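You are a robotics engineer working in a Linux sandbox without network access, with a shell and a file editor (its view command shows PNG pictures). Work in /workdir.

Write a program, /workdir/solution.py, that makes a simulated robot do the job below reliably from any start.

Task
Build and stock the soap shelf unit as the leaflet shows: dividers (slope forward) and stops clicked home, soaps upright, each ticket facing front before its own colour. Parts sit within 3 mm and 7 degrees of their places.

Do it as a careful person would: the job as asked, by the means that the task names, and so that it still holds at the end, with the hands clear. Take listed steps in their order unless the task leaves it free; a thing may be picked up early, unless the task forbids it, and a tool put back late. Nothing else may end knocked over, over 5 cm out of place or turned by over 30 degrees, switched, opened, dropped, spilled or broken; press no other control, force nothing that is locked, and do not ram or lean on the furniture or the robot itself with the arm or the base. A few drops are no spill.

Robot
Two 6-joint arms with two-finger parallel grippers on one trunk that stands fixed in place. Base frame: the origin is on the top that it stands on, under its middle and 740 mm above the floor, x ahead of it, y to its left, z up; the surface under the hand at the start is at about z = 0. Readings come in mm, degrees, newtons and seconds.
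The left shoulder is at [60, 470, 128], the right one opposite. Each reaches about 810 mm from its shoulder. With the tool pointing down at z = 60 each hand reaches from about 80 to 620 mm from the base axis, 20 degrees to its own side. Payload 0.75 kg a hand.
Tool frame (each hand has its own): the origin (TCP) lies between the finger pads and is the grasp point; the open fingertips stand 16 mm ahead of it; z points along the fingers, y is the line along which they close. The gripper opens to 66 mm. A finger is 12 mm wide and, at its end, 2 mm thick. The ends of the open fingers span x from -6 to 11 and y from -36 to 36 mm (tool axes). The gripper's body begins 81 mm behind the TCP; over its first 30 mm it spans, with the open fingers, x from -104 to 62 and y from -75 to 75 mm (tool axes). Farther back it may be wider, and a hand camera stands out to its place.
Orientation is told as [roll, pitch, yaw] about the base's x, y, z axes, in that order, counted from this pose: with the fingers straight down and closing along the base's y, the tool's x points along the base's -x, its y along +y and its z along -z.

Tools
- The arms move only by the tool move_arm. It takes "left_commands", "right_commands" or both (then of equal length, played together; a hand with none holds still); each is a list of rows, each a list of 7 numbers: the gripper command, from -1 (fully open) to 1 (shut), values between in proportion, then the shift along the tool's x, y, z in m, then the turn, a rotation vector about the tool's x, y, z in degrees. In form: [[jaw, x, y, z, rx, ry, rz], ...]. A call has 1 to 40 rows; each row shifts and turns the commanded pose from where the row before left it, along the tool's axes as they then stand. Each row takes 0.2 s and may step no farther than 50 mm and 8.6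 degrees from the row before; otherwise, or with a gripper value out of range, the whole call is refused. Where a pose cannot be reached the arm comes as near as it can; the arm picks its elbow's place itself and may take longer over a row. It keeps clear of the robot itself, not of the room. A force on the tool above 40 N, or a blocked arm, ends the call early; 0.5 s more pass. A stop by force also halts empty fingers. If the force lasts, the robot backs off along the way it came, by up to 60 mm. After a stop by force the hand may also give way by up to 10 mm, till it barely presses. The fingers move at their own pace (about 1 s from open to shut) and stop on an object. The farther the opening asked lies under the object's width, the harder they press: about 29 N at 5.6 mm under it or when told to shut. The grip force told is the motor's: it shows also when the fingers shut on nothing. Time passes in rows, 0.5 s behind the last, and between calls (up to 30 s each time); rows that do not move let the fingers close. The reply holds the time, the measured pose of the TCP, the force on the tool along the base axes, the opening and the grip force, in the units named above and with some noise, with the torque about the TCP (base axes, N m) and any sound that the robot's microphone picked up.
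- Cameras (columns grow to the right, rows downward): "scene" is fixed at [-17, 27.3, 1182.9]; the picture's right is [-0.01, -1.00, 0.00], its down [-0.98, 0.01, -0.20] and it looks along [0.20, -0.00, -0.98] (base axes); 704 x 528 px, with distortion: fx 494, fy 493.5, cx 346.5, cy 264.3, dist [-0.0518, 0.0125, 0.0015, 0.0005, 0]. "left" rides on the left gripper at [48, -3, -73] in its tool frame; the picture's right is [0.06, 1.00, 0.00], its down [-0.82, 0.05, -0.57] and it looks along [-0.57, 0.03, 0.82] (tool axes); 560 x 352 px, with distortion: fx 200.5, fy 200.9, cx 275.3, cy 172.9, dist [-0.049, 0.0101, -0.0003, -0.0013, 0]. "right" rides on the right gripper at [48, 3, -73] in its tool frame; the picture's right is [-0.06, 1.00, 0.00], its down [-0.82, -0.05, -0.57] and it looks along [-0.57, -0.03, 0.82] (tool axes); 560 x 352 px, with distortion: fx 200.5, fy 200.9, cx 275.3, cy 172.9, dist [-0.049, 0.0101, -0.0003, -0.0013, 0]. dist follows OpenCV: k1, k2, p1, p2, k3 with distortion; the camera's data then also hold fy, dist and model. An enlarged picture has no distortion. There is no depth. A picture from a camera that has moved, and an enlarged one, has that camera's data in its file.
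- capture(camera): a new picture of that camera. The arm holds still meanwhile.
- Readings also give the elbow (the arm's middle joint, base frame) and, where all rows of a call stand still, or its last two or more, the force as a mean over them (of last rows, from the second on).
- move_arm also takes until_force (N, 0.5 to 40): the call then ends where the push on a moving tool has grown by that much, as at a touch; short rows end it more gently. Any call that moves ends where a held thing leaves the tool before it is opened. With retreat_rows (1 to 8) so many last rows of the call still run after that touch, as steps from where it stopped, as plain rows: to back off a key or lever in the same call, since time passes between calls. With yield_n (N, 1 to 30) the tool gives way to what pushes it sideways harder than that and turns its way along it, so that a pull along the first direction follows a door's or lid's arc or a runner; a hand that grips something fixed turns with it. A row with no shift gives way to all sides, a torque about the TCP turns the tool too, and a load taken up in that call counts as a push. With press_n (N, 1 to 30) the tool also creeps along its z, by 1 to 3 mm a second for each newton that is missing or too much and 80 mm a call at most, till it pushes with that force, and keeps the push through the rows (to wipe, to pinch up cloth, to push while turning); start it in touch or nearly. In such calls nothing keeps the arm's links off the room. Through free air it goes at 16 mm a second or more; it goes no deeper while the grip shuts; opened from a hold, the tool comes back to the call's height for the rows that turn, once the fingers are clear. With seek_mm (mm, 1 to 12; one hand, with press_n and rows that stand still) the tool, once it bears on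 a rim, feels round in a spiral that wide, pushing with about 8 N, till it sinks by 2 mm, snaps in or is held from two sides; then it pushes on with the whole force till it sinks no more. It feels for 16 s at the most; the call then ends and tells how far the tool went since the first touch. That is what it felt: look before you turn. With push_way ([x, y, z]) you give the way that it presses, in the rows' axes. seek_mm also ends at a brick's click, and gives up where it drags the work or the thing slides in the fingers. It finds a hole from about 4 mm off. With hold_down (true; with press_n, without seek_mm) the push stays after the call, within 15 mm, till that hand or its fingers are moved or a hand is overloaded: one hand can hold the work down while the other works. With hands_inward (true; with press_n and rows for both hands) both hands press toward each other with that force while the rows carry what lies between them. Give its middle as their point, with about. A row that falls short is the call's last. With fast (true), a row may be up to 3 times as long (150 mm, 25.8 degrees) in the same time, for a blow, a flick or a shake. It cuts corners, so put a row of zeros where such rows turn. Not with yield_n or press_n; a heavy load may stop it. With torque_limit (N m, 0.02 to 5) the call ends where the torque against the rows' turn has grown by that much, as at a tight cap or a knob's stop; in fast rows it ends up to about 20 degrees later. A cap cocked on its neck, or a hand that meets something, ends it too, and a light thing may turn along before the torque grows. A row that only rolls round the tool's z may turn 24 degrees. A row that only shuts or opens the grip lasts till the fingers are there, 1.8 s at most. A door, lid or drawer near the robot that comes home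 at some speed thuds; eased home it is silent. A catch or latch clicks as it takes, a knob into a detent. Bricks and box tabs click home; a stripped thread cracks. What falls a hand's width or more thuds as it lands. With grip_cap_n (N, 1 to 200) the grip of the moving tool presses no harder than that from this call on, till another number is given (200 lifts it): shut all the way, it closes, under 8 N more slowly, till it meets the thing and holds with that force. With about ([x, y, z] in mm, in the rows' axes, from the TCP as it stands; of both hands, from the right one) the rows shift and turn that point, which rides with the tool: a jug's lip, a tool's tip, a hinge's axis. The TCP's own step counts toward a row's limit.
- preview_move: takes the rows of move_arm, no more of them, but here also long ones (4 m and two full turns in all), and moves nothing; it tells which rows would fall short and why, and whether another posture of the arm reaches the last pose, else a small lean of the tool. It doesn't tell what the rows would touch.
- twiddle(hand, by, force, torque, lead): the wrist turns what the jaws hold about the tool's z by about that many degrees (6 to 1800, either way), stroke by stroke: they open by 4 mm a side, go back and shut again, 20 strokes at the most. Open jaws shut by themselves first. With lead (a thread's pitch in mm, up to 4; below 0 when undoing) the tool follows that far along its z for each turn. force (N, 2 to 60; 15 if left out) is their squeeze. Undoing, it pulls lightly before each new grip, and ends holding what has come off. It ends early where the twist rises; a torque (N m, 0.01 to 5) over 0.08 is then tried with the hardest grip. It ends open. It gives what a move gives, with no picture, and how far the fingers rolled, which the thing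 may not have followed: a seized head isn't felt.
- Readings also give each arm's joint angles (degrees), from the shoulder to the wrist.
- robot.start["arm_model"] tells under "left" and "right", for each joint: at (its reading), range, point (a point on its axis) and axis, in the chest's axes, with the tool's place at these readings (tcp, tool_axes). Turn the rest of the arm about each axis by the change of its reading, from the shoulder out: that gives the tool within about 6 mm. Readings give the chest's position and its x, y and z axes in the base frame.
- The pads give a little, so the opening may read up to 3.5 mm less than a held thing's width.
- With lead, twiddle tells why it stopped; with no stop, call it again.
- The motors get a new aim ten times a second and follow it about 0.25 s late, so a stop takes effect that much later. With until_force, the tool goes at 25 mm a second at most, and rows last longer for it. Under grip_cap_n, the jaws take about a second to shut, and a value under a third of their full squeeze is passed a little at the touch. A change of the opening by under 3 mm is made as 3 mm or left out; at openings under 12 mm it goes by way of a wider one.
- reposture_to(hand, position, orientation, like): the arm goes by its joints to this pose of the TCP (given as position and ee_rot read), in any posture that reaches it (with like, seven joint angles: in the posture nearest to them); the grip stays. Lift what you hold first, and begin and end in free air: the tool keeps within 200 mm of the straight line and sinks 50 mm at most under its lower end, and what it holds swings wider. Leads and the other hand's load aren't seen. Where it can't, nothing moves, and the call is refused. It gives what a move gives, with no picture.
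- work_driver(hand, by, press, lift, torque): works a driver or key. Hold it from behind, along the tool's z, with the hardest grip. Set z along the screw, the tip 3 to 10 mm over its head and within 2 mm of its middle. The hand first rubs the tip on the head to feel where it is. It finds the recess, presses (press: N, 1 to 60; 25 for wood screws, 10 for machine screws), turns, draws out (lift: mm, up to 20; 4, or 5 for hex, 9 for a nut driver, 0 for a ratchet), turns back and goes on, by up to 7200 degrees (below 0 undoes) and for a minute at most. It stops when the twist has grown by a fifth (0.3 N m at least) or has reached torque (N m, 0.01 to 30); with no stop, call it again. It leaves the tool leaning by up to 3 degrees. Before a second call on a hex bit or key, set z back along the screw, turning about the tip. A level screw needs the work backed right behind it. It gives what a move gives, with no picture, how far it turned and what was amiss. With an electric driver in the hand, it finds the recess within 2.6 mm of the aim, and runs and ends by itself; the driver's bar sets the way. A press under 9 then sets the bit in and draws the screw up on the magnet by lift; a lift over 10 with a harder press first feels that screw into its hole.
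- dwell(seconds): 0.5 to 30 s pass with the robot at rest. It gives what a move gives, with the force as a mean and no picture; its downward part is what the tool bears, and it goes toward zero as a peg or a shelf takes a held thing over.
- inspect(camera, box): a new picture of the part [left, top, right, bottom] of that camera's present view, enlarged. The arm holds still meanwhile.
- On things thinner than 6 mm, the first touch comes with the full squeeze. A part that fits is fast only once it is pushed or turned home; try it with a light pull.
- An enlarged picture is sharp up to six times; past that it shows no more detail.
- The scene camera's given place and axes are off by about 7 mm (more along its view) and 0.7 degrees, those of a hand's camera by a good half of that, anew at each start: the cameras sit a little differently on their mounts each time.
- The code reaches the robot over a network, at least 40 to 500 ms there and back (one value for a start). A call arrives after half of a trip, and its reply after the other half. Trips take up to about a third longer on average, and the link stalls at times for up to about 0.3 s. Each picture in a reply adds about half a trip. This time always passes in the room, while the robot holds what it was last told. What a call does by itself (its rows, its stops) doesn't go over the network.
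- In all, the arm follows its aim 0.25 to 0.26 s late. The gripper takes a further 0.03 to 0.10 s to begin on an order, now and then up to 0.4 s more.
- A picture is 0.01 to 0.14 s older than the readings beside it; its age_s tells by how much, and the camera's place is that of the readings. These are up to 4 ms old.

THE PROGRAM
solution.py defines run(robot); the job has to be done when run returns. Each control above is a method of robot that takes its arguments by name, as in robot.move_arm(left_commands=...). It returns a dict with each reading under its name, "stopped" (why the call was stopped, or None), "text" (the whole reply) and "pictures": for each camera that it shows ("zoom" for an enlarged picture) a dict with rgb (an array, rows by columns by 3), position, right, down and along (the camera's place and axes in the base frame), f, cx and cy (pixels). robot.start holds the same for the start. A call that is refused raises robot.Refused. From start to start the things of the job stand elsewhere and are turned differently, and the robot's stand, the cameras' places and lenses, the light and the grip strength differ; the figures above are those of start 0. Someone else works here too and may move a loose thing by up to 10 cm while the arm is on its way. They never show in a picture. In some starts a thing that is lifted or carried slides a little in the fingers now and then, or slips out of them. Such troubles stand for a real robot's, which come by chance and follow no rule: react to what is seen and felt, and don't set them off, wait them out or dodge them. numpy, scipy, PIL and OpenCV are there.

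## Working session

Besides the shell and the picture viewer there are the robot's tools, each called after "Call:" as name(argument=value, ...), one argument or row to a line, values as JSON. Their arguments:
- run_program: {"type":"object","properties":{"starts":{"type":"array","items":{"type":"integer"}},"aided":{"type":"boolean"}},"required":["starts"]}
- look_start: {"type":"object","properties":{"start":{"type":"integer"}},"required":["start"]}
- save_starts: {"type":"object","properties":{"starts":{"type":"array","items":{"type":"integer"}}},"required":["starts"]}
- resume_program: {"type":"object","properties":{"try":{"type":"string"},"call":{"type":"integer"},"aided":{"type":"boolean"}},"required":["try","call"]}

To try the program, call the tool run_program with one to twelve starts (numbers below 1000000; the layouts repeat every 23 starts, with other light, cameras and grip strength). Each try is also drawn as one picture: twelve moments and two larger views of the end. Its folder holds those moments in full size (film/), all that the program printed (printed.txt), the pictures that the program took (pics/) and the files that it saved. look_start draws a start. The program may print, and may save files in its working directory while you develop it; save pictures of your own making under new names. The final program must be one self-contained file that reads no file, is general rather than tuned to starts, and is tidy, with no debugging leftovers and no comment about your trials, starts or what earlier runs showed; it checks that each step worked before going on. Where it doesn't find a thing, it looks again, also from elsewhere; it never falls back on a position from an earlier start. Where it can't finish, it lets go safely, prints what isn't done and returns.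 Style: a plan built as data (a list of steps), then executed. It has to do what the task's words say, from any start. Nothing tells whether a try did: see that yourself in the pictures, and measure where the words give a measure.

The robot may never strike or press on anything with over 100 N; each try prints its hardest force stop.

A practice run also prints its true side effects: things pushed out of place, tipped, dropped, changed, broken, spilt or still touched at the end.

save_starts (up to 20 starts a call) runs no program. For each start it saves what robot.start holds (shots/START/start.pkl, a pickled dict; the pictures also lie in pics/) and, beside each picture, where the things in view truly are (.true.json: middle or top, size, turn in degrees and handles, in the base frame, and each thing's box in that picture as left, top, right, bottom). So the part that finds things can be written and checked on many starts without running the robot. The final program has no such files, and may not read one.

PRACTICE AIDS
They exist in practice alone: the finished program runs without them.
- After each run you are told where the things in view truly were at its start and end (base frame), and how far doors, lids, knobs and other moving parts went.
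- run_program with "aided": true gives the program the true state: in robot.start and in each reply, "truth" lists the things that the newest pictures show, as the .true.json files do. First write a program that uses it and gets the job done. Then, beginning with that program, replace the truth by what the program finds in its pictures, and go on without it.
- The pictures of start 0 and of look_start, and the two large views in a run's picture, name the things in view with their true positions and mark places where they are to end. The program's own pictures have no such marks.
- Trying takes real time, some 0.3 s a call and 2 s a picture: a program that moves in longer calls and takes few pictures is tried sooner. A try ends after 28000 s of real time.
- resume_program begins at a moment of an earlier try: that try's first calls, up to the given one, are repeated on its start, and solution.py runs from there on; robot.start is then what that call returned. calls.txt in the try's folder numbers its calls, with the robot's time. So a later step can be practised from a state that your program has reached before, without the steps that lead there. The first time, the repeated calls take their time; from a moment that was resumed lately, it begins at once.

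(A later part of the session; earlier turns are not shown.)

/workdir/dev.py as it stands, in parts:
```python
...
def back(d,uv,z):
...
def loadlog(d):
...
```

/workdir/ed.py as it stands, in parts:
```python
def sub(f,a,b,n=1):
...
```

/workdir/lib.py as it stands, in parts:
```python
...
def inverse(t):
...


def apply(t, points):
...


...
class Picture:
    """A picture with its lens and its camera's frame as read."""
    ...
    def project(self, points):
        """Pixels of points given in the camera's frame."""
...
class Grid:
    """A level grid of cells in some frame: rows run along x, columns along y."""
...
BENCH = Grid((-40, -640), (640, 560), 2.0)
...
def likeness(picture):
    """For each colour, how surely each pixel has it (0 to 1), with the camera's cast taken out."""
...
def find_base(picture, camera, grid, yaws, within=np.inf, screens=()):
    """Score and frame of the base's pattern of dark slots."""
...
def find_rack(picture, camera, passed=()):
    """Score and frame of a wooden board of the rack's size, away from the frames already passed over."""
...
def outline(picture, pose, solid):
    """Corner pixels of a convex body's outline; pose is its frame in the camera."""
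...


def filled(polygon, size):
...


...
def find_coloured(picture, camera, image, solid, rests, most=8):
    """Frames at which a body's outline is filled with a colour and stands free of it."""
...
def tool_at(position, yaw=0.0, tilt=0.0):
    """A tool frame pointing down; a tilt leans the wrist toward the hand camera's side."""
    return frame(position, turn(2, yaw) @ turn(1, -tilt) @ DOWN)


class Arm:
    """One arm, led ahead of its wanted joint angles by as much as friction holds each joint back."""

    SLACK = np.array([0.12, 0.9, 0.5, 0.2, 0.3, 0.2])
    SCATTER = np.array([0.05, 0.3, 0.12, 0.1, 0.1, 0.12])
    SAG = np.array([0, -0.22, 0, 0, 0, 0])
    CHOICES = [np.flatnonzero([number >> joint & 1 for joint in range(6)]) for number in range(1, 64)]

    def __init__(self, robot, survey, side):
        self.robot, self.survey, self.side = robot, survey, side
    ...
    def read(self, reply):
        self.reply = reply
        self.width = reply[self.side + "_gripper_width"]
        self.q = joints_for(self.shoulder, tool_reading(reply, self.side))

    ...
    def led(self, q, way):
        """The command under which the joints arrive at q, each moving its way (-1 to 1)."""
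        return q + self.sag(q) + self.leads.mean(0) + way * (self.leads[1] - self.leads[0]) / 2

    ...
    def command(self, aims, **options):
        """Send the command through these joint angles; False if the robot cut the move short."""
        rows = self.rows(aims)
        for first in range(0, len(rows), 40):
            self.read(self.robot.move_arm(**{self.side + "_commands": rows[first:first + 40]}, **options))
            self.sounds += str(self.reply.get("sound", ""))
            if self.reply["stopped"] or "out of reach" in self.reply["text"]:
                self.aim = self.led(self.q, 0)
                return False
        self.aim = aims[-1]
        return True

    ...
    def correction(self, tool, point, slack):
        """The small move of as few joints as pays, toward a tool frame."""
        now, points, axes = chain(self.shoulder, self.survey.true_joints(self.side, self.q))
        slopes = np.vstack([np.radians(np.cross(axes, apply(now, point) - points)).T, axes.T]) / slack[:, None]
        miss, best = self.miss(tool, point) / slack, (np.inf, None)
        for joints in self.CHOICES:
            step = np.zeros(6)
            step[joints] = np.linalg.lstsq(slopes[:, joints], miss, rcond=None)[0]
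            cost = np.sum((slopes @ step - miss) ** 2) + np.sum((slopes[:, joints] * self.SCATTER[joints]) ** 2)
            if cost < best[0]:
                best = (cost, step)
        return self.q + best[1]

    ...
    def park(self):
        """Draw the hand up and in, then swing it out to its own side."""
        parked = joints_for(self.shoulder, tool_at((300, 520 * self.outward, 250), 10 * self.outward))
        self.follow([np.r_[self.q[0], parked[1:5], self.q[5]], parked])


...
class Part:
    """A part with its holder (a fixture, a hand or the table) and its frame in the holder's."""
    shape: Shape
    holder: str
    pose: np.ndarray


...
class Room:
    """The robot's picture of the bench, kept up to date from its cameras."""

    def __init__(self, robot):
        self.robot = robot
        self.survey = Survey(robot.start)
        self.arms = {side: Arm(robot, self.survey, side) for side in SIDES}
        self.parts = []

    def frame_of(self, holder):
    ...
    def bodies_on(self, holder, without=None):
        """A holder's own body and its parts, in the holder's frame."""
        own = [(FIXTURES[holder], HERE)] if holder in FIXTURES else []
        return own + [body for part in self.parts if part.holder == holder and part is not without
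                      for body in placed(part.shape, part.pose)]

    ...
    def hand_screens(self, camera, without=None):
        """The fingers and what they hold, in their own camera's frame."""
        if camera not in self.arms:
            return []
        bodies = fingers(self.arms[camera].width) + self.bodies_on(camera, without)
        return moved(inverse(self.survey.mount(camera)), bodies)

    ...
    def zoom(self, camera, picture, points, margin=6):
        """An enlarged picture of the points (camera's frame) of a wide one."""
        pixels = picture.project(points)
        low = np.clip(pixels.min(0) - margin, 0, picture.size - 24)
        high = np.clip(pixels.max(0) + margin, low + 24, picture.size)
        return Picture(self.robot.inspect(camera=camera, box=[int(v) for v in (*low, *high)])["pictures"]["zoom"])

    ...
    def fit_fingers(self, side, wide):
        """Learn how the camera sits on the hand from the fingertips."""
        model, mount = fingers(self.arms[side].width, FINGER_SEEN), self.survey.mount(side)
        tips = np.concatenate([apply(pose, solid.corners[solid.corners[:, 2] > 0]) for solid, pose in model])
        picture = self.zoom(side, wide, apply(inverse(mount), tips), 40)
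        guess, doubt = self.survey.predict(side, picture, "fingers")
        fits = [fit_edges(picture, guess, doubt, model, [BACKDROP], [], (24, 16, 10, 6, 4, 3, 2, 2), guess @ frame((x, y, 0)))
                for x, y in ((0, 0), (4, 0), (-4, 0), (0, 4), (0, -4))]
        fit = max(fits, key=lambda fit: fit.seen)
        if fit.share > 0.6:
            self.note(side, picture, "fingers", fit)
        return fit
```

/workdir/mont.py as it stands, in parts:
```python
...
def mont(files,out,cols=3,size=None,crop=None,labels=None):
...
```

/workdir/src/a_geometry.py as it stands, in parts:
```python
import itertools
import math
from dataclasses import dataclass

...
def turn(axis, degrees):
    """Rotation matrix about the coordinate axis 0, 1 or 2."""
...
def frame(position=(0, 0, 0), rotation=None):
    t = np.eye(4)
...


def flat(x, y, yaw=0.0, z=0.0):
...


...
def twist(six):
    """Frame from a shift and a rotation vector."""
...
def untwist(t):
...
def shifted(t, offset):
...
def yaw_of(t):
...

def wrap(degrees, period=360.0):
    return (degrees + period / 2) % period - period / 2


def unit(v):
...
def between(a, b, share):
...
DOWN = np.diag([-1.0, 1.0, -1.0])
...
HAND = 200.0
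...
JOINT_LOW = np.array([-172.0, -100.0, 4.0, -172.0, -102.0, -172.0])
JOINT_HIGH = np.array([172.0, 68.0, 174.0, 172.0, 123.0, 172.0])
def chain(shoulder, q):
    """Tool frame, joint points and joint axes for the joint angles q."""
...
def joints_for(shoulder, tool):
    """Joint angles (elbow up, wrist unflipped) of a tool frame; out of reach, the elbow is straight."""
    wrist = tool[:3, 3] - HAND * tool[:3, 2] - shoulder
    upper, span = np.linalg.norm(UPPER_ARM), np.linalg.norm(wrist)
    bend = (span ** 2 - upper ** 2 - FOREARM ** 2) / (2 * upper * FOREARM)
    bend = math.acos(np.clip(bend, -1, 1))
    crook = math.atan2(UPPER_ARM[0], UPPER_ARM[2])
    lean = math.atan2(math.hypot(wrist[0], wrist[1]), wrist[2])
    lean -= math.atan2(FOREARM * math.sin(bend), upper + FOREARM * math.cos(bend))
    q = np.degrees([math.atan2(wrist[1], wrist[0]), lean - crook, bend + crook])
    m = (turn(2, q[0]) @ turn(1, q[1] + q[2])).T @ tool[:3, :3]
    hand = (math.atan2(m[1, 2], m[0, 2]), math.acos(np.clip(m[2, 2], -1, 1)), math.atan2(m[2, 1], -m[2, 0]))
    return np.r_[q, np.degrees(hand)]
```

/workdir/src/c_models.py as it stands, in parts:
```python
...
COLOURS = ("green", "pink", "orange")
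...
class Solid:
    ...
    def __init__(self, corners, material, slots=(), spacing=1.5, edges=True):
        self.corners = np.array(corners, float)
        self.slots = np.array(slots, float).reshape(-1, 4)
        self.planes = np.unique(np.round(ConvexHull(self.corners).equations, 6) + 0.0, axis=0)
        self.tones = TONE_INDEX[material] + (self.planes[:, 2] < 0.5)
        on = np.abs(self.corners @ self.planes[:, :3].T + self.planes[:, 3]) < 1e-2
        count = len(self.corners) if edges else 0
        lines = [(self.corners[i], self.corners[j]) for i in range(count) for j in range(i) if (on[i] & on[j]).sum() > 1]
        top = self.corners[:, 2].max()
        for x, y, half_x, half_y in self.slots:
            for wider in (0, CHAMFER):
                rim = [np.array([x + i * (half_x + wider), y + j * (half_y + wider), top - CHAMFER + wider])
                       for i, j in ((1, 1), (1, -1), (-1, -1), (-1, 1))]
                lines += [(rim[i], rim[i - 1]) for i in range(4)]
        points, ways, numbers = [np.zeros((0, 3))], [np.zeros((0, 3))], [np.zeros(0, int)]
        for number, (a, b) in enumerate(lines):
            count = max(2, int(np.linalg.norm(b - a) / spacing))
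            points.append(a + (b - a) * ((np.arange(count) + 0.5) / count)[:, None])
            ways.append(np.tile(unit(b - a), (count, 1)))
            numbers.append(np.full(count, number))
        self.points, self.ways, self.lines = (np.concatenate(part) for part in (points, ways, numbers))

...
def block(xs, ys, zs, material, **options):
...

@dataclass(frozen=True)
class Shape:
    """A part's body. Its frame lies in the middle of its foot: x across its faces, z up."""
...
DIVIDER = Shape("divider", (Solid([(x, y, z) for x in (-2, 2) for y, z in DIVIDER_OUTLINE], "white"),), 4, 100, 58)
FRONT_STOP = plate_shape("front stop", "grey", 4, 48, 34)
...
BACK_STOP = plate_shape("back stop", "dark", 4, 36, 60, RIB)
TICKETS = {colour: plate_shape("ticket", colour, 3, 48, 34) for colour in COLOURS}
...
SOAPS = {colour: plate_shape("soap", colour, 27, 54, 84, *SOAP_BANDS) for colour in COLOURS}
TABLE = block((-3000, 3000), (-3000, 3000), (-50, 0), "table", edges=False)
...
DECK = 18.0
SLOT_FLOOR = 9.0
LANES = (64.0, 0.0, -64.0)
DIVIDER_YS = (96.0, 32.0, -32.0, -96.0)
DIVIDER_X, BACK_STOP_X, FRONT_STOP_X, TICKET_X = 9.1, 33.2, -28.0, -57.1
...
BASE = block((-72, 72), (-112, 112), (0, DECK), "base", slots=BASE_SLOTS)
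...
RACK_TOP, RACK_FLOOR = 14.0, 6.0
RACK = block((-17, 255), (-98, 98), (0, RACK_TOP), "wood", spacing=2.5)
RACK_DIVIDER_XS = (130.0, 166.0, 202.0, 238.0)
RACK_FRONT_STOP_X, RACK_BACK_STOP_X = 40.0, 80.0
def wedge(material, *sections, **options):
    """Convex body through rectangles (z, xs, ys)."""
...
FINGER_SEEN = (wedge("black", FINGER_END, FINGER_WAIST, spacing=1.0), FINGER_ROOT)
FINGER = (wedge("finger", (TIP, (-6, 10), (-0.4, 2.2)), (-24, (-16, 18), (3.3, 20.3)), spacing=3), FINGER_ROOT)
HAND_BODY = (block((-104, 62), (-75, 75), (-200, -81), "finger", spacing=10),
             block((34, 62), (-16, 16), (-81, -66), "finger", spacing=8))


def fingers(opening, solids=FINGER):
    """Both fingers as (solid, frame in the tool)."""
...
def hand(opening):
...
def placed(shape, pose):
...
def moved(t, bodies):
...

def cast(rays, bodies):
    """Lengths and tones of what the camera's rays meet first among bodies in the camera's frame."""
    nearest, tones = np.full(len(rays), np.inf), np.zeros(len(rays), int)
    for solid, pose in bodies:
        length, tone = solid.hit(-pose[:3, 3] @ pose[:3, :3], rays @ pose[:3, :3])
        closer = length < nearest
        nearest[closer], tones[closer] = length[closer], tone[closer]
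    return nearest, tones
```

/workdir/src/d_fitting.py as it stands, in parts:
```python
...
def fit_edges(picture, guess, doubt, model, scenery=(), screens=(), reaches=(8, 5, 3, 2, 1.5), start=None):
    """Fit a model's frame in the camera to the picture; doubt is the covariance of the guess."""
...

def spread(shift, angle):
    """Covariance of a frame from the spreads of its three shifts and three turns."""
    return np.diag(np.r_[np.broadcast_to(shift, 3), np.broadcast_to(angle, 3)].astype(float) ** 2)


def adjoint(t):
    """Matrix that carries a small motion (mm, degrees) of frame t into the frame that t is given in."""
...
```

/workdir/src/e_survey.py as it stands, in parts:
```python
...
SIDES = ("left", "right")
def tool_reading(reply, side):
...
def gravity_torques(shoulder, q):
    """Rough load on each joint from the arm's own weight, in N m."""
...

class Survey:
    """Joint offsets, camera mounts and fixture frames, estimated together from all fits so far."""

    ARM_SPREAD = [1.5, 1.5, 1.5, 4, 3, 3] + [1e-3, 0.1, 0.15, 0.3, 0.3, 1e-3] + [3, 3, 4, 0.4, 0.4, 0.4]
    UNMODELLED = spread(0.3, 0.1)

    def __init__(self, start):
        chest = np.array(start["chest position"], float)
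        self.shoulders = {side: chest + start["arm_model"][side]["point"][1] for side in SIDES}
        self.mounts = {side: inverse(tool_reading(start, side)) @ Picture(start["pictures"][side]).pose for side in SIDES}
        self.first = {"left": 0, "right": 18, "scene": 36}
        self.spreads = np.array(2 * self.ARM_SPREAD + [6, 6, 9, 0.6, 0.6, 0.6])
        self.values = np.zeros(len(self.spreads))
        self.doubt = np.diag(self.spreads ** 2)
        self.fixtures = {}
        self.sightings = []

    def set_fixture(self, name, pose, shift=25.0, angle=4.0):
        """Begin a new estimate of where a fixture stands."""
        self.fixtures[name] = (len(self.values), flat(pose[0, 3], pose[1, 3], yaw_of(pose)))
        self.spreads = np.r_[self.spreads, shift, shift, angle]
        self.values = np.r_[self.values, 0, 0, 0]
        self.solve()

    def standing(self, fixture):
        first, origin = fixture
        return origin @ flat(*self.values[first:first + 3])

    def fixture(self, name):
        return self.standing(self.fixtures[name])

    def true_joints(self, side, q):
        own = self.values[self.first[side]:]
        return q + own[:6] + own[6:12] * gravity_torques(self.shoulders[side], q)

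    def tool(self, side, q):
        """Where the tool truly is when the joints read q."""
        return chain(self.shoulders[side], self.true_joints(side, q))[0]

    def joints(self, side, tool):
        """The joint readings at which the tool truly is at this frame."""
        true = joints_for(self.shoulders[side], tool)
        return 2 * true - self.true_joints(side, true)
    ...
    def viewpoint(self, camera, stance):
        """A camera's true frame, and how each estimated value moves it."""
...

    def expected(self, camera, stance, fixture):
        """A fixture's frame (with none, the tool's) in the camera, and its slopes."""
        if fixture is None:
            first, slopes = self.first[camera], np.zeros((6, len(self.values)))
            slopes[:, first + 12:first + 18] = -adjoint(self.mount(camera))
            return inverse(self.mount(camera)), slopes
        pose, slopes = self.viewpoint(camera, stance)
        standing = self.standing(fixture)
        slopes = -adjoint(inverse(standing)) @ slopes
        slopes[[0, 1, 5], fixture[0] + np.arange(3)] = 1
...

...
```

View /workdir/start0/pics/000_scene.png

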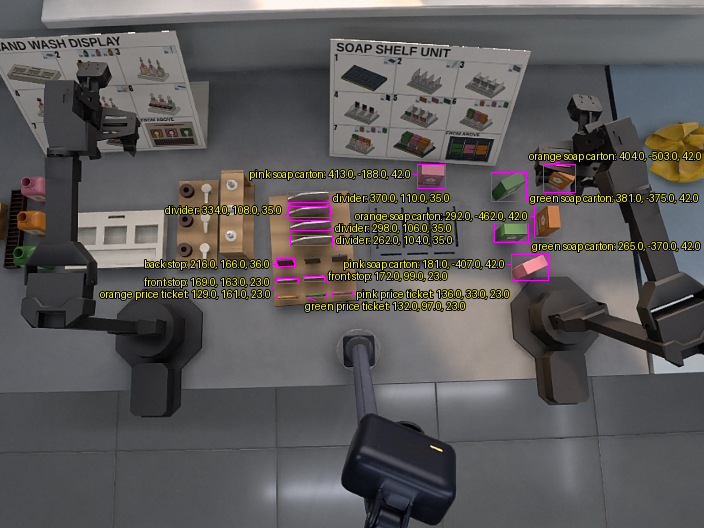

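```bash
cd /workdir && ls runs runs/006* && cat /tmp/s3.py; cat build.py mont.py ed.py; python3 -c "
import json
d=json.load(open('shots/0/pics/000_scene.true.json'))
for t in (d if isinstance(d,list) else d.get('things',d)): print(t)
" | cut -c1-330
```

```text
runs:
002_start0
003_start0
004_start1
004_start8
005_start4
006_start4

runs/006_start4:
calls.txt
film
film.png
log.pkl
log.txt
pics
printed.txt
solution.py
import sys,time; sys.path.insert(0,'/workdir')
from dev import *; from lib import *
ims=[];C=pickle.load(open('coarse.pkl','rb'))
UP=[flat(0,0,y) for y in range(0,180,10)]
for n in range(20):
    s=pickle.load(open(f'shots/{n}/start.pkl','rb'));p=Picture(s['pictures']['scene']);t=time.time()
    tr=json.load(open(f'shots/{n}/pics/000_scene.true.json'));tr=tr if isinstance(tr,list) else tr['things']
    sb,B=find_base(p,p.pose,BENCH,np.arange(-20,21,2));sr,R=find_rack(p,p.pose);t1=time.time()
    g=[x for x in tr if x['name']=='green price ticket']
    o=f"{n} base {sb:.2f} {B[:2,3]} rack {sr:.2f} {(R[:2,3]-g[0]['centre'][:2],round(yaw_of(R)-wrap(g[0]['yaw']+90,180))) if g else ''} t {t1-t:.1f}"
    Lk=likeness(p);im=p.rgb.copy()
    px=np.dstack(np.meshgrid(np.arange(p.size[0]),np.arange(p.size[1]))).astype(float);ray=p.rays(px)@p.pose[:3,:3].T;P=p.pose[:3,3]+ray*((40-p.pose[2,3])/ray[...,2])[...,None]
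    Pr=apply(inverse(R),P)
    ok=(P[...,0]>0)&(P[...,0]<560)&(P[...,1]>-620)&(Pr[...,1]<100)&~((abs(Pr[...,1])<110)&(Pr[...,0]>-30)&(Pr[...,0]<270))
    for c in COLOURS:
        for fill,T in find_coloured(p,p.pose,(Lk[c]*ok).astype(np.float32),SOAPS[c].solids[0],UP):
            cv2.polylines(im,[np.round(outline(p,inverse(p.pose)@T,SOAPS[c].solids[0])).astype(np.int32)],True,(255,255,0))
            m=[(np.hypot(*(T[:2,3]-x['centre'][:2])),wrap(yaw_of(T)-x['yaw']-90,180)) for x in tr if x['name']==c+' soap carton']
            m=min(m) if m else (99,0);o+=f" {c[0]}{fill:.2f}:{m[0]:.0f}/{m[1]:.0f}"
    print(o,f'{time.time()-t1:.1f}');ims.append(im[:400])
mont(ims[:12],'/workdir/m1.png',3)
import glob,sys
def build(extra=(),out='solution.py',skip=()):
    fs=[f for f in sorted(glob.glob('/workdir/src/*.py')) if not any(s in f for s in skip)]+list(extra)
    open('/workdir/'+out,'w').write('\n\n'.join(open(f).read().strip('\n')+'\n' for f in fs))
if __name__=='__main__':
    build(out='lib.py')
    build(sys.argv[1:])
import sys
from PIL import Image, ImageDraw
def mont(files,out,cols=3,size=None,crop=None,labels=None):
    ims=[Image.open(f).convert('RGB') if isinstance(f,str) else Image.fromarray(f) for f in files]
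    if crop: ims=[i.crop(crop) for i in ims]
    if size: ims=[i.resize(size,Image.LANCZOS) for i in ims]
    w=max(i.width for i in ims);h=max(i.height for i in ims)
    rows=(len(ims)+cols-1)//cols
    M=Image.new('RGB',(w*cols,h*rows))
    for k,i in enumerate(ims):
        M.paste(i,((k%cols)*w,(k//cols)*h))
        l=labels[k] if labels else (files[k][-28:] if isinstance(files[k],str) else str(k))
        ImageDraw.Draw(M).text(((k%cols)*w+3,(k//cols)*h+3),l,fill=(255,255,0))
    M.save(out)
if __name__=='__main__':
    mont(sys.argv[3:],sys.argv[1],int(sys.argv[2]))
def sub(f,a,b,n=1):
    f='/workdir/'+f if not f.startswith('/') else f
    s=open(f).read(); assert a in s,(f,a); assert n==0 or s.count(a)==n,(f,a,s.count(a)); open(f,'w').write(s.replace(a,b))
{'name': 'green price ticket', 'centre': [132.0, 97.0, 23.0], 'size': [48.0, 3.0, 34.0], 'yaw': -87.0, 'tilt': 0, 'foot_top_z': [6.0, 40.0], 'box': [305, 293, 326, 297]}
{'name': 'green soap carton', 'centre': [265.0, -370.0, 42.0], 'size': [54.0, 27.0, 84.0], 'yaw': 88.0, 'tilt': 0, 'foot_top_z': [0.0, 84.0], 'box': [494, 223, 528, 242]}
{'name': 'green soap carton', 'centre': [381.0, -375.0, 42.0], 'size': [54.0, 27.0, 84.0], 'yaw': 115.0, 'tilt': 0, 'foot_top_z': [0.0, 84.0], 'box': [491, 172, 526, 201]}
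{'name': 'pink price ticket', 'centre': [136.0, 33.0, 23.0], 'size': [48.0, 3.0, 34.0], 'yaw': -87.0, 'tilt': 0, 'foot_top_z': [6.0, 40.0], 'box': [332, 291, 352, 295]}
{'name': 'pink soap carton', 'centre': [181.0, -407.0, 42.0], 'size': [54.0, 27.0, 84.0], 'yaw': -68.0, 'tilt': 0, 'foot_top_z': [0.0, 84.0], 'box': [511, 254, 548, 280]}
{'name': 'pink soap carton', 'centre': [413.0, -188.0, 42.0], 'size': [54.0, 27.0, 84.0], 'yaw': -95.0, 'tilt': 0, 'foot_top_z': [0.0, 84.0], 'box': [417, 164, 445, 188]}
{'name': 'orange price ticket', 'centre': [129.0, 161.0, 23.0], 'size': [48.0, 3.0, 34.0], 'yaw': -87.0, 'tilt': 0, 'foot_top_z': [6.0, 40.0], 'box': [277, 295, 299, 299]}
{'name': 'orange soap carton', 'centre': [292.0, -462.0, 42.0], 'size': [54.0, 27.0, 84.0], 'yaw': 179.0, 'tilt': 0, 'foot_top_z': [0.0, 84.0], 'box': [534, 205, 561, 237]}
{'name': 'orange soap carton', 'centre': [404.0, -503.0, 42.0], 'size': [54.0, 27.0, 84.0], 'yaw': 58.0, 'tilt': 0, 'foot_top_z': [0.0, 84.0], 'box': [543, 164, 575, 192]}
{'name': 'divider', 'centre': [262.0, 104.0, 35.0], 'size': [4.0, 100.0, 58.0], 'yaw': -177.0, 'tilt': 0, 'foot_top_z': [6.0, 64.0], 'box': [290, 235, 332, 245]}
{'name': 'divider', 'centre': [298.0, 106.0, 35.0], 'size': [4.0, 100.0, 58.0], 'yaw': -177.0, 'tilt': 0, 'foot_top_z': [6.0, 64.0], 'box': [289, 220, 331, 230]}
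{'name': 'divider', 'centre': [334.0, 108.0, 35.0], 'size': [4.0, 100.0, 58.0], 'yaw': -177.0, 'tilt': 0, 'foot_top_z': [6.0, 64.0], 'box': [288, 206, 330, 217]}
{'name': 'divider', 'centre': [370.0, 110.0, 35.0], 'size': [4.0, 100.0, 58.0], 'yaw': -177.0, 'tilt': 0, 'foot_top_z': [6.0, 64.0], 'box': [287, 191, 329, 202]}
{'name': 'front stop', 'centre': [169.0, 163.0, 23.0], 'size': [48.0, 4.0, 34.0], 'yaw': -87.0, 'tilt': 0, 'foot_top_z': [6.0, 40.0], 'box': [276, 278, 298, 283]}
{'name': 'back stop', 'centre': [216.0, 166.0, 36.0], 'size': [36.0, 18.0, 60.0], 'yaw': -87.0, 'tilt': 1, 'foot_top_z': [6.0, 66.0], 'box': [276, 258, 294, 266]}
{'name': 'front stop', 'centre': [172.0, 99.0, 23.0], 'size': [48.0, 4.0, 34.0], 'yaw': -87.0, 'tilt': 0, 'foot_top_z': [6.0, 40.0], 'box': [303, 276, 324, 281]}
```

```bash
cd /workdir && cat > /tmp/l1.py <<'E'
import sys; sys.path.insert(0,'/workdir')
from dev import *; from lib import *
ims=[]
for n in range(20):
    s=pickle.load(open(f'shots/{n}/start.pkl','rb'));p=Picture(s['pictures']['scene'])
    tr=json.load(open(f'shots/{n}/pics/000_scene.true.json'))
    tk=sorted([(x['centre'][1],x['name'][0]) for x in tr if 'ticket' in x['name']],reverse=True)
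    sb,B=find_base(p,p.pose,BENCH,np.arange(-20,21,2))
    u=p.project(apply(inverse(p.pose),B[:3,3]+[260,0,100]));u=u.astype(int)
    im=p.rgb[max(0,u[1]-70):u[1]+90,u[0]-125:u[0]+125]
    ims.append(cv2.resize(np.clip(im*(150/np.percentile(im,80)),0,255).astype(np.uint8),(300,192),interpolation=cv2.INTER_CUBIC));print(n,''.join(t[1] for t in tk),end='; ')
mont(ims,'/workdir/m1.png',5)
E
python3 /tmp/l1.py
```

```text
Traceback (most recent call last):
  File "/tmp/l1.py", line 7, in <module>
    tk=sorted([(x['centre'][1],x['name'][0]) for x in tr if 'ticket' in x['name']],reverse=True)
                                                                        ~^^^^^^^^
TypeError: string indices must be integers, not 'str'
```

View /workdir/m1.png

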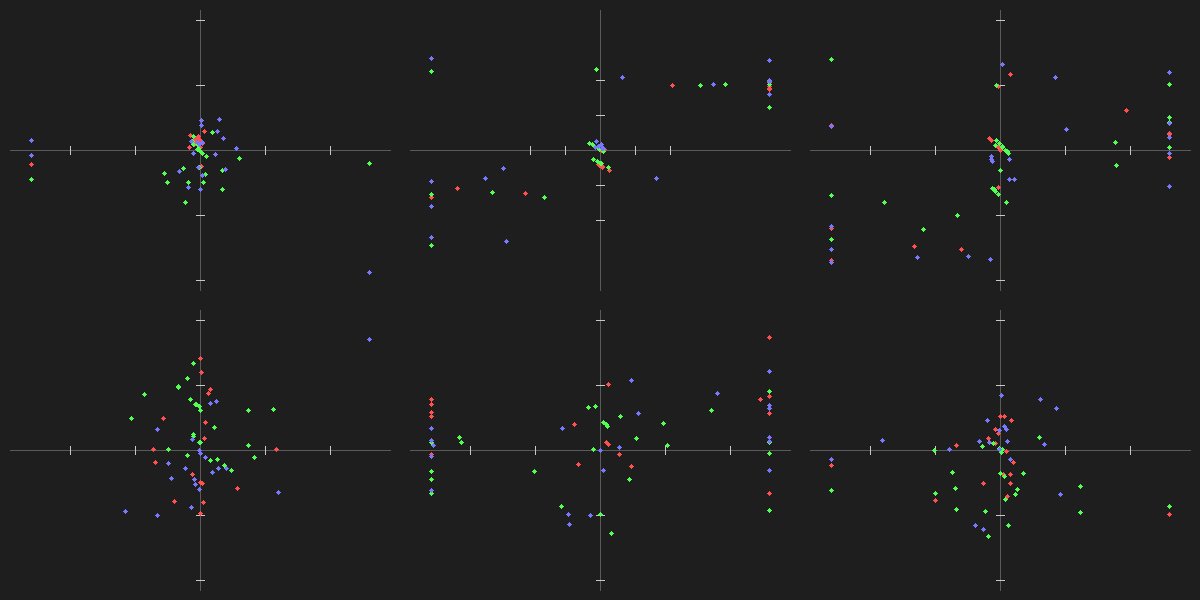

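View /workdir/runs/006_start4/film.png

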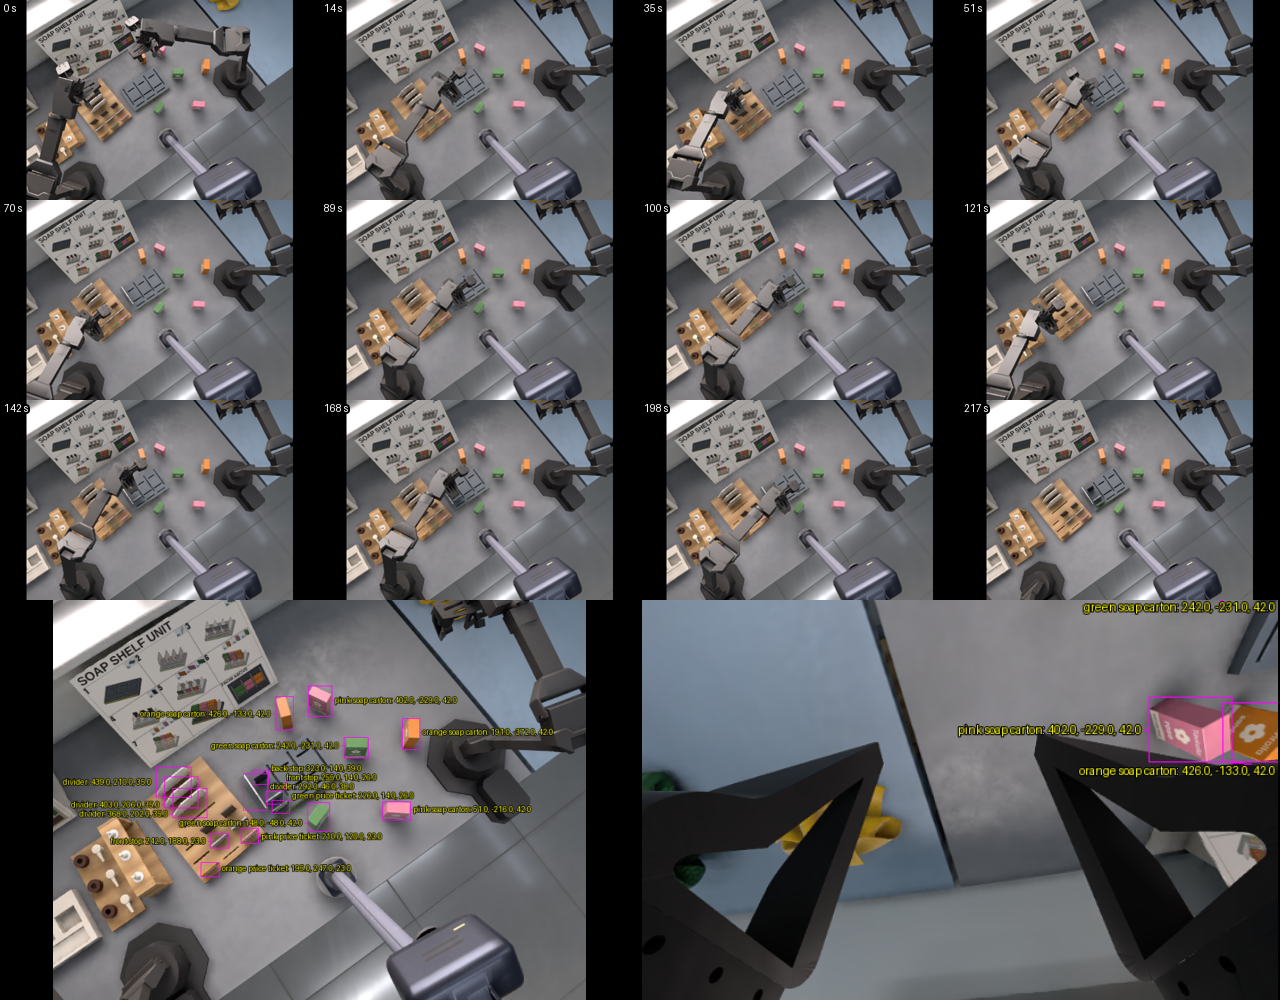

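```bash
cd /workdir && sed -i "s/^    tk=sorted/    tr=tr if isinstance(tr,list) else tr['things']\n    tk=sorted/" /tmp/l1.py && python3 /tmp/l1.py; python3 -c "
import json
d=json.load(open('shots/0/pics/000_scene.true.json'));print(d.keys(), {k:v for k,v in d.items() if k!='things'})"
```

```text
0 ogp; 1 ogp; 2 ogp; 3 ogp; 4 ogp; 5 ogp; 6 ogp; 7 ogp; 8 ogp; 9 ogp; 10 ogp; 11 ogp; 12 ogp; 13 ogp; 14 ogp; 15 ogp; 16 ogp; 17 ogp; 18 ogp; 19 ogp; dict_keys(['time_s', 'things']) {'time_s': 0.0}
```

View /workdir/m1.png

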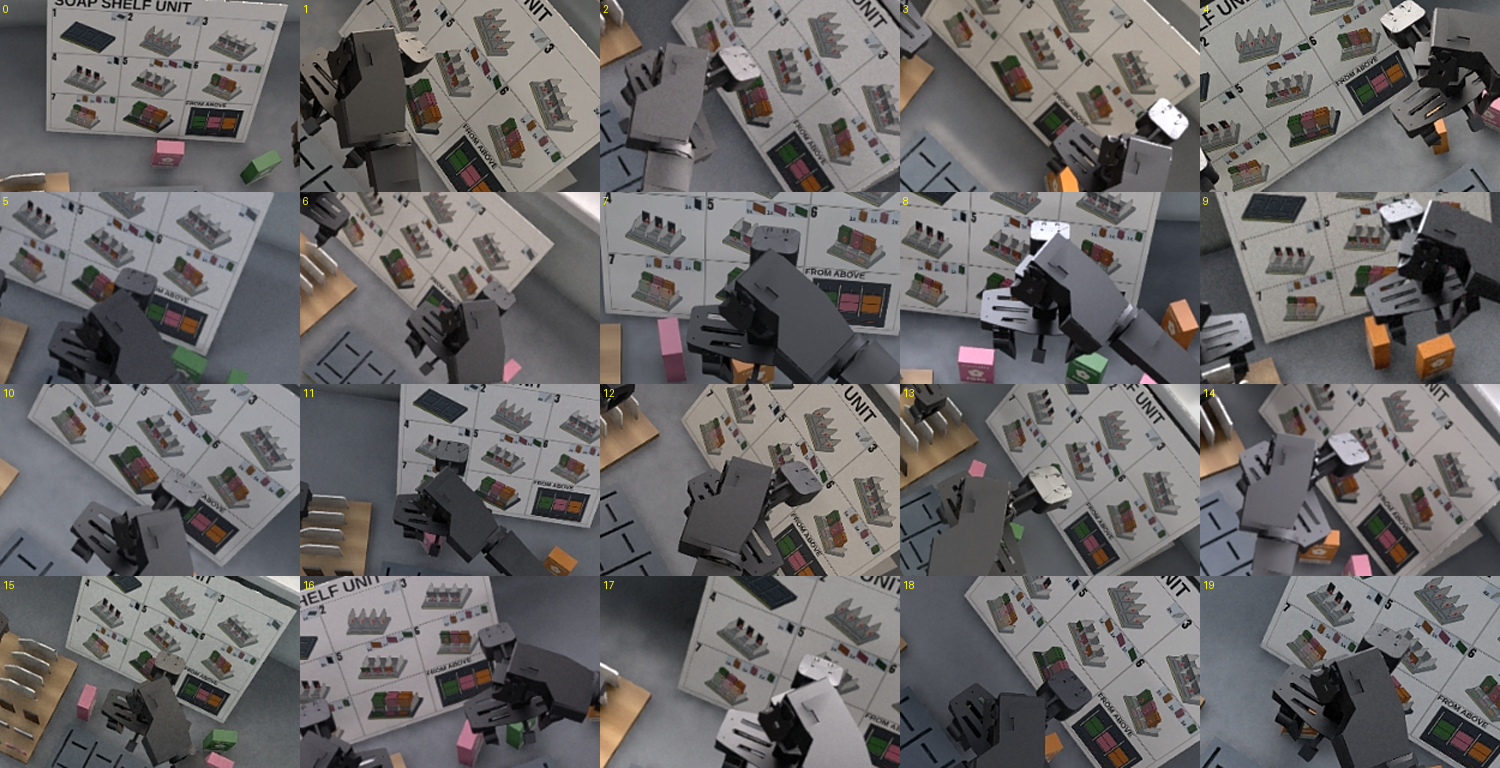

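```bash
cd /workdir && python3 - <<'E'
import json
for n in range(20):
    tr=json.load(open(f'shots/{n}/pics/000_scene.true.json'))['things']
    print(n,' '.join(f"{t['name'][0]}{t['yaw']:.0f}" for t in tr if 'soap' not in t['name']))
E
ls runs/002_start0/pics runs/003_start0/pics | head -60; ls pics | head; cat runs/006_start4/printed.txt | tail -20 | cut -c1-600
```

```text
0 g-87 p-87 o-87 d-177 d-177 d-177 d-177 f-87 b-87 f-87
1 g-99 p-99 o-99 d171 d171 d171 d171 f-99 b-99 f-99
2 g-89 p-89 o-89 d-179 d-179 d-179 d-179 f-89 b-89 f-89
3 g-82 p-82 o-82 d-172 d-172 d-172 d-172 f-82 b-82 f-82
4 g-84 p-84 o-84 d-174 d-174 d-174 d-174 f-84 b-84 f-84
5 g-87 p-87 o-87 d-177 d-177 d-177 d-177 f-87 b-87 f-87
6 g-95 p-95 o-95 d175 d175 d175 d175 f-95 b-95 f-95
7 g-80 p-80 o-80 d-170 d-170 d-170 d-170 f-80 b-80 f-80
8 g-89 p-89 o-89 d-179 d-179 d-179 d-179 f-89 b-89 f-89
9 g-88 p-88 o-88 d-178 d-178 d-178 d-178 f-88 b-88 f-88
10 g-85 p-85 o-85 d-175 d-175 d-175 d-175 f-85 b-85 f-85
11 g-85 p-85 o-85 d-175 d-175 d-175 d-175 f-85 b-85 f-85
12 g-81 p-81 o-81 d-171 d-171 d-171 d-171 f-81 b-81 f-81 b-81
13 g-84 p-84 o-84 d-174 d-174 d-174 d-174 f-84 b-84 f-84
14 g-96 p-96 o-96 d174 d174 d174 d174 f-96 b-96 f-96
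15 g-88 p-88 o-88 d-178 d-178 d-178 d-178 f-88 b-88 f-88
16 g-89 p-89 o-89 d-179 d-179 d-179 d-179 f-89 b-89 f-89
17 g-97 p-97 o-97 d173 d173 d173 d173 f-97 b-97 f-97
18 g-83 p-83 o-83 d-173 d-173 d-173 d-173 f-83 b-83 f-83
19 g-89 p-89 o-89 d-179 d-179 d-179 d-179 f-89 b-89 f-89
runs/002_start0/pics:
000_left.json
000_left.png
000_right.json
000_right.png
000_scene.json
000_scene.png
001_zoom.json
001_zoom.png
002_zoom.json
002_zoom.png
003_zoom.json
003_zoom.png
004_zoom.json
004_zoom.png
005_zoom.json
005_zoom.png
006_zoom.json
006_zoom.png
007_zoom.json
007_zoom.png
008_zoom.json
008_zoom.png

runs/003_start0/pics:
000_left.json
000_left.png
000_right.json
000_right.png
000_scene.json
000_scene.png
002_right.json
002_right.png
007_right.json
007_right.png
046_right.json
046_right.png
047_zoom.json
047_zoom.png
048_zoom.json
048_zoom.png
052_right.json
052_right.png
053_zoom.json
053_zoom.png
058_left.json
058_left.png
060_left.json
060_left.png
062_left.json
062_left.png
064_scene.json
064_scene.png
```

```bash
cd /workdir && python3 - <<'E'
from mont import mont
import glob
fs=sorted(glob.glob('runs/002_start0/pics/*zoom.png'));print(len(fs))
mont(fs[:8],'m1.png',4,size=(400,300))
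E
```

```text
8
```

View /workdir/m1.png

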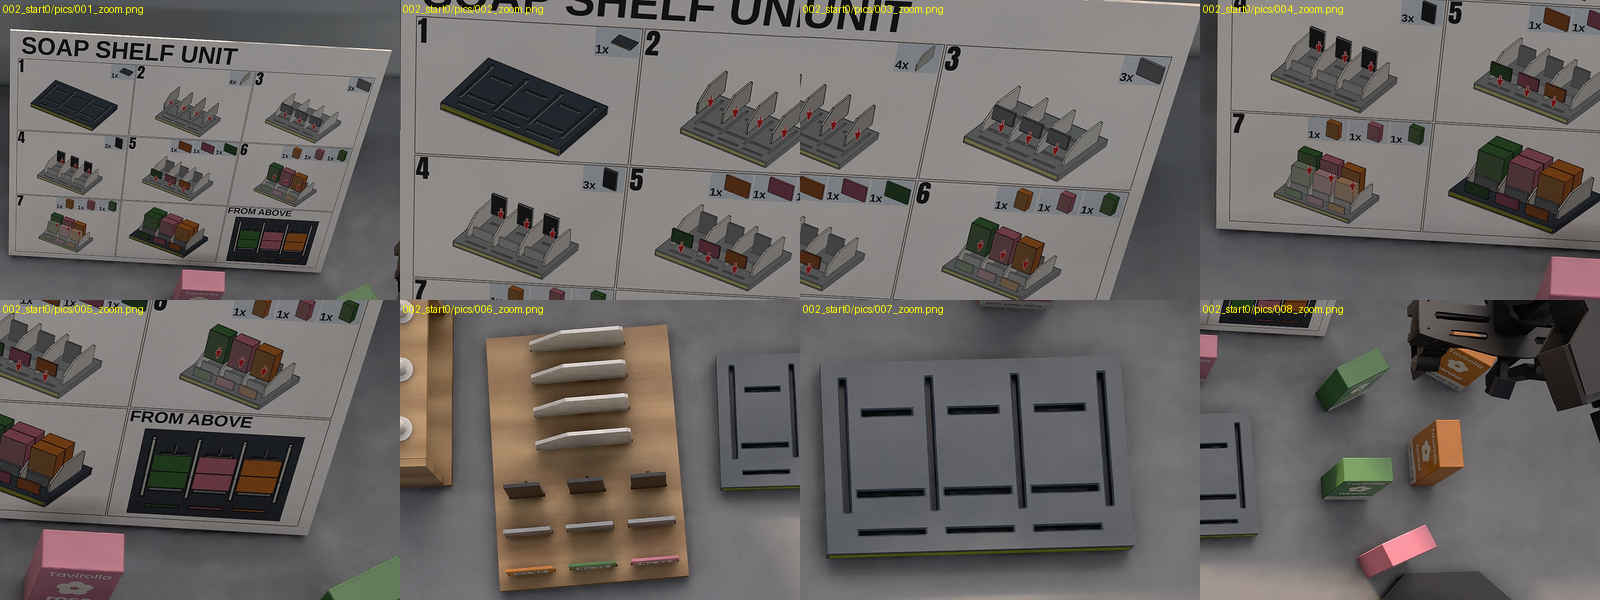

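```bash
cd /workdir && cp -r src /tmp/src_ctx2 && python3 - <<'E'
from ed import sub
# ---- models
sub('src/c_models.py','''        top = self.corners[:, 2].max()
''','''        self.directions = np.unique(np.round([unit(b - a) for a, b in lines], 3).reshape(-1, 3), axis=0)
        top = self.corners[:, 2].max()
''')
sub('src/c_models.py','''HAND_BODY = (block((-104, 62), (-75, 75), (-200, -81), "finger", spacing=10),
             block((34, 62), (-16, 16), (-81, -66), "finger", spacing=8))
''','''HAND_BODY = (block((-45, 62), (-75, 75), (-220, -81), "finger", spacing=50),
             block((-104, -45), (-30, 30), (-150, -81), "finger", spacing=50),
             block((34, 62), (-16, 16), (-81, -66), "finger", spacing=50))
PINCH = np.array([3.0, 0.0, 12.0])
''')
sub('src/c_models.py','''def cast(rays, bodies):''','''def gap(body, other):
    """The widest gap between two convex bodies along any axis that could part them."""
    (a, b), t = (body[0], other[0]), inverse(other[1]) @ body[1]
    crossed = np.cross((a.directions @ t[:3, :3].T)[:, None], b.directions).reshape(-1, 3)
    axes = np.vstack([a.planes[:, :3] @ t[:3, :3].T, b.planes[:, :3], unit(crossed[np.abs(crossed).max(1) > 0.05])])
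    first, second = apply(t, a.corners) @ axes.T, b.corners @ axes.T
    return np.maximum(first.min(0) - second.max(0), second.min(0) - first.max(0)).max()


class Obstacles:
    """Bodies to keep clear of."""

    def __init__(self, bodies):
        self.bodies = bodies
        corners = [apply(pose, solid.corners) for solid, pose in bodies]
        self.low, self.high = np.array([c.min(0) for c in corners]), np.array([c.max(0) for c in corners])

    def clearance(self, bodies, enough):
        """The least gap to some moving bodies, or `enough` where it is wider."""
        for solid, pose in bodies:
            corners = apply(pose, solid.corners)
            apart = np.maximum(self.low - corners.max(0), corners.min(0) - self.high).max(1)
            for index in np.flatnonzero(apart < enough):
                enough = min(enough, gap((solid, pose), self.bodies[index]))
        return enough


def cast(rays, bodies):''')
# ---- survey
s=open('src/e_survey.py').read()
i=s.index('class Survey:');j=s.index('    def true_joints')
s=s[:i]+'''class Survey:
    """Joint offsets, camera mounts and fixture frames, estimated together from all fits so far."""

    ARM_SPREAD = [1.5, 1.5, 1.5, 4, 3, 3] + [1e-3, 0.1, 0.15, 0.3, 0.3, 1e-3] + [3, 3, 4, 0.4, 0.4, 0.4]
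    UNMODELLED = spread(0.3, 0.1)
    FIRST = {"left": 0, "right": 18, "scene": 36, "base": 42, "rack": 45}

    def __init__(self, start):
        chest = np.array(start["chest position"], float)
        self.shoulders = {side: chest + start["arm_model"][side]["point"][1] for side in SIDES}
        self.mounts = {side: inverse(tool_reading(start, side)) @ Picture(start["pictures"][side]).pose for side in SIDES}
        self.doubt = np.diag(np.square(2 * self.ARM_SPREAD + [6, 6, 9, 0.6, 0.6, 0.6] + 6 * [1]))
        self.values = np.zeros(len(self.doubt))
        self.fixtures = set()
        self.fold()

    def fold(self):
        """Let the estimate as it stands replace the sightings behind it."""
        self.anchor, self.firmness, self.sightings = self.values.copy(), np.linalg.inv(self.doubt), []

    def loosen(self, name, shift, angle):
        """Allow for a fixture having moved."""
        own = self.FIRST[name] + np.arange(3)
        self.doubt[own, own] += np.square([shift, shift, angle])
        self.fold()

    def set_fixture(self, name, pose):
        self.fixtures.add(name)
        self.values[self.FIRST[name]:][:3] = pose[0, 3], pose[1, 3], yaw_of(pose)
        self.loosen(name, 25.0, 4.0)

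    def fixture(self, name):
        return flat(*self.values[self.FIRST[name]:][:3])

'''+s[j:]
s=s.replace('self.first[','self.FIRST[')
i=s.index('    def expected(')
s=s[:i]+'''    def expected(self, camera, stance, name):
        """The frame of a fixture (or of the fingers) in the camera, and its slopes."""
        if name == "fingers":
            first, slopes = self.FIRST[camera], np.zeros((6, len(self.values)))
            slopes[:, first + 12:first + 18] = -adjoint(self.mount(camera))
            return inverse(self.mount(camera)), slopes
        pose, slopes = self.viewpoint(camera, stance)
        standing, first = self.fixture(name), self.FIRST[name]
        slopes = -adjoint(inverse(standing)) @ slopes
        slopes[:2, first:first + 2], slopes[5, first + 2] = standing[:2, :2].T, 1
        return inverse(pose) @ standing, slopes

    def predict(self, camera, picture, name):
        """The frame in the camera at which to look for a fixture (or the fingers), and its doubt."""
        pose, slopes = self.expected(camera, self.stance(camera, picture), name)
        return pose, slopes @ self.doubt @ slopes.T + self.UNMODELLED

    def add(self, camera, picture, name, fit):
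        if len(self.sightings) >= 20:
            self.fold()
        floor = spread(0.15, 0.2) if name == "fingers" else self.UNMODELLED
        weight = np.linalg.solve(np.eye(6) + fit.information @ floor / 2, fit.information / 2)
        self.sightings.append((camera, self.stance(camera, picture), name, inverse(fit.pose), weight))
        self.solve(robust=False)
        self.solve(robust=True)

    def solve(self, robust):
        matrix, pull = self.firmness.copy(), self.firmness @ (self.anchor - self.values)
        for camera, stance, name, seen, weight in self.sightings:
            pose, slopes = self.expected(camera, stance, name)
            miss = untwist(seen @ pose)
            if robust:
                weight = weight / (1 + miss @ weight @ miss / 30)
            matrix += slopes.T @ weight @ slopes
            pull -= slopes.T @ weight @ miss
        self.doubt = np.linalg.inv(matrix)
        self.values = self.values + self.doubt @ pull
'''
open('src/e_survey.py','w').write(s)
E
cat > src/g_arm.py <<'E'
# ---------------------------------------------------------------- moving one arm

WIDEST = 66.0
UP = np.array([0.0, 0.0, 1.0])


class Trouble(Exception):
    """Something did not come out as planned."""


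def tool_at(position, yaw=0.0, tilt=0.0):
    """A tool frame pointing down; a tilt leans the wrist toward the hand camera's side."""
    return frame(position, turn(2, yaw) @ turn(1, -tilt) @ DOWN)


def raised(t, height):
    return shifted(t, height * UP)


class Arm:
    """One arm, led ahead of its wanted joint angles by as much as friction holds each joint back."""

    SLACK = np.array([0.08, 0.85, 0.45, 0.12, 0.2, 0.12])
    SCATTER = np.array([0.05, 0.3, 0.12, 0.15, 0.12, 0.12])
    SAG = np.array([0, -0.22, 0, 0, 0, 0])
    STIFFNESS = np.array([0.75, 4.0, 3.6, 1.3, 0.65, 0.18])
    CHOICES = [np.flatnonzero([number >> joint & 1 for joint in range(6)]) for number in range(1, 64)]
    LONGEST = 598.0

    def __init__(self, robot, survey, side):
        self.robot, self.survey, self.side = robot, survey, side
        self.shoulder = survey.shoulders[side]
        self.outward = 1 if side == "left" else -1
        self.sounds = []
        self.read(robot.start)
        self.aim, self.opening = self.q.copy(), WIDEST
        self.leads = np.array([-self.SLACK, self.SLACK]) - self.sag(self.q)
        self.load = None
        self.parked = False

    def read(self, reply):
        self.reply = reply
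        self.width = reply[self.side + "_gripper_width"]
        self.q = joints_for(self.shoulder, tool_reading(reply, self.side))

    @property
    def tool(self):
        return self.survey.tool(self.side, self.q)

    @property
    def point(self):
        """The point of the tool that matters: the foot of what it holds, or else the pads."""
        return PINCH if self.load is None else self.load.pose[:3, 3]

    def span(self, tool):
        return np.linalg.norm(tool[:3, 3] - HAND * tool[:3, 2] - self.shoulder)

    def joints(self, tool):
        """Joint readings for a tool frame, leaned outward about the point as far as the arm's length asks."""
        pivot = frame(apply(tool, self.point))
        axis = unit(np.cross(pivot[:3, 3] - self.shoulder, UP))
        low, high, leaned = 0.0, 70.0, tool
        for _ in range(12 if self.span(tool) > self.LONGEST else 0):
            lean = (low + high) / 2
            leaned = pivot @ twist(np.r_[0, 0, 0, lean * axis]) @ inverse(pivot) @ tool
            low, high = (lean, high) if self.span(leaned) > self.LONGEST else (low, lean)
        return self.survey.joints(self.side, leaned)

    def sag(self, q):
        return self.SAG * gravity_torques(self.shoulder, q)

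    def led(self, q, way):
        """The command under which the joints arrive at q, each moving its way (-1 to 1)."""
        return q + self.sag(q) + self.leads.mean(0) + way * (self.leads[1] - self.leads[0]) / 2

    def line(self, tools, step, start=None):
        """Joint angles along the straight ways through some tool frames."""
        path, start = [], self.tool if start is None else start
        for tool in tools:
            count = int(np.linalg.norm(tool[:3, 3] - start[:3, 3]) / step) + 1
            path += [self.joints(between(start, tool, (i + 1) / count)) for i in range(count)]
            start = tool
        return path

    def rows(self, aims):
        """The rows that take the command through these joint angles."""
        rows, last = [], self.aim
        for aim in aims:
            for count in itertools.count(1):
                tools = [chain(self.shoulder, last + (aim - last) * i / count)[0] for i in range(count + 1)]
                steps = np.array([untwist(inverse(a) @ b) for a, b in zip(tools, tools[1:])])
                if np.linalg.norm(steps[:, :3], axis=1).max() < 40 and np.linalg.norm(steps[:, 3:], axis=1).max() < 8.4:
                    break
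            jaw = 1 - 2 * self.opening / WIDEST
            rows += [[jaw, *(step[:3] / 1000).tolist(), *step[3:].tolist()] for step in steps]
            last = aim
        return rows

    def command(self, aims, **options):
        """Send the command through these joint angles; False if the robot cut the move short."""
        rows, self.parked = self.rows(aims), False
        for first in range(0, len(rows), 40):
            self.read(self.robot.move_arm(**{self.side + "_commands": rows[first:first + 40]}, **options))
            self.sounds.append(str(self.reply.get("heard", "")))
            if self.reply["stopped"] or "out of reach" in self.reply["text"]:
                self.aim = self.q.copy()
                return False
        self.aim = aims[-1]
        return True

    def heard(self, sound):
        return any(sound in words for words in self.sounds)

    def follow(self, path, free=True):
        """Move through joint angles. In free air, learn the leads from where the joints come to rest."""
        aims, last, way = [], self.q, np.zeros(6)
        for q in path:
            moving = np.abs(q - last) > 0.02
            turned = np.where(moving, np.sign(q - last), way)
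            if np.any((turned != way)[1:3]):
                aims.append(self.led(last, 0.8 * turned + 0.2 * way))
            last, way = q, turned
            aims.append(self.led(q, way))
        if not self.command(aims + aims[-1:]):
            raise Trouble(f"the {self.side} arm was stopped: {self.reply['stopped'] or 'out of reach'}")
        if free:
            self.leads += np.clip(last - self.q, -1.5, 1.5) * np.abs(way) * (0.55 + 0.25 * np.outer([-1, 1], way))
            self.leads[0] = np.minimum(self.leads[0], self.leads[1] - self.SLACK * 0.6)

    def go(self, *tools, step=10.0, free=True):
        self.follow(self.line(tools, step), free)

    def miss(self, tool):
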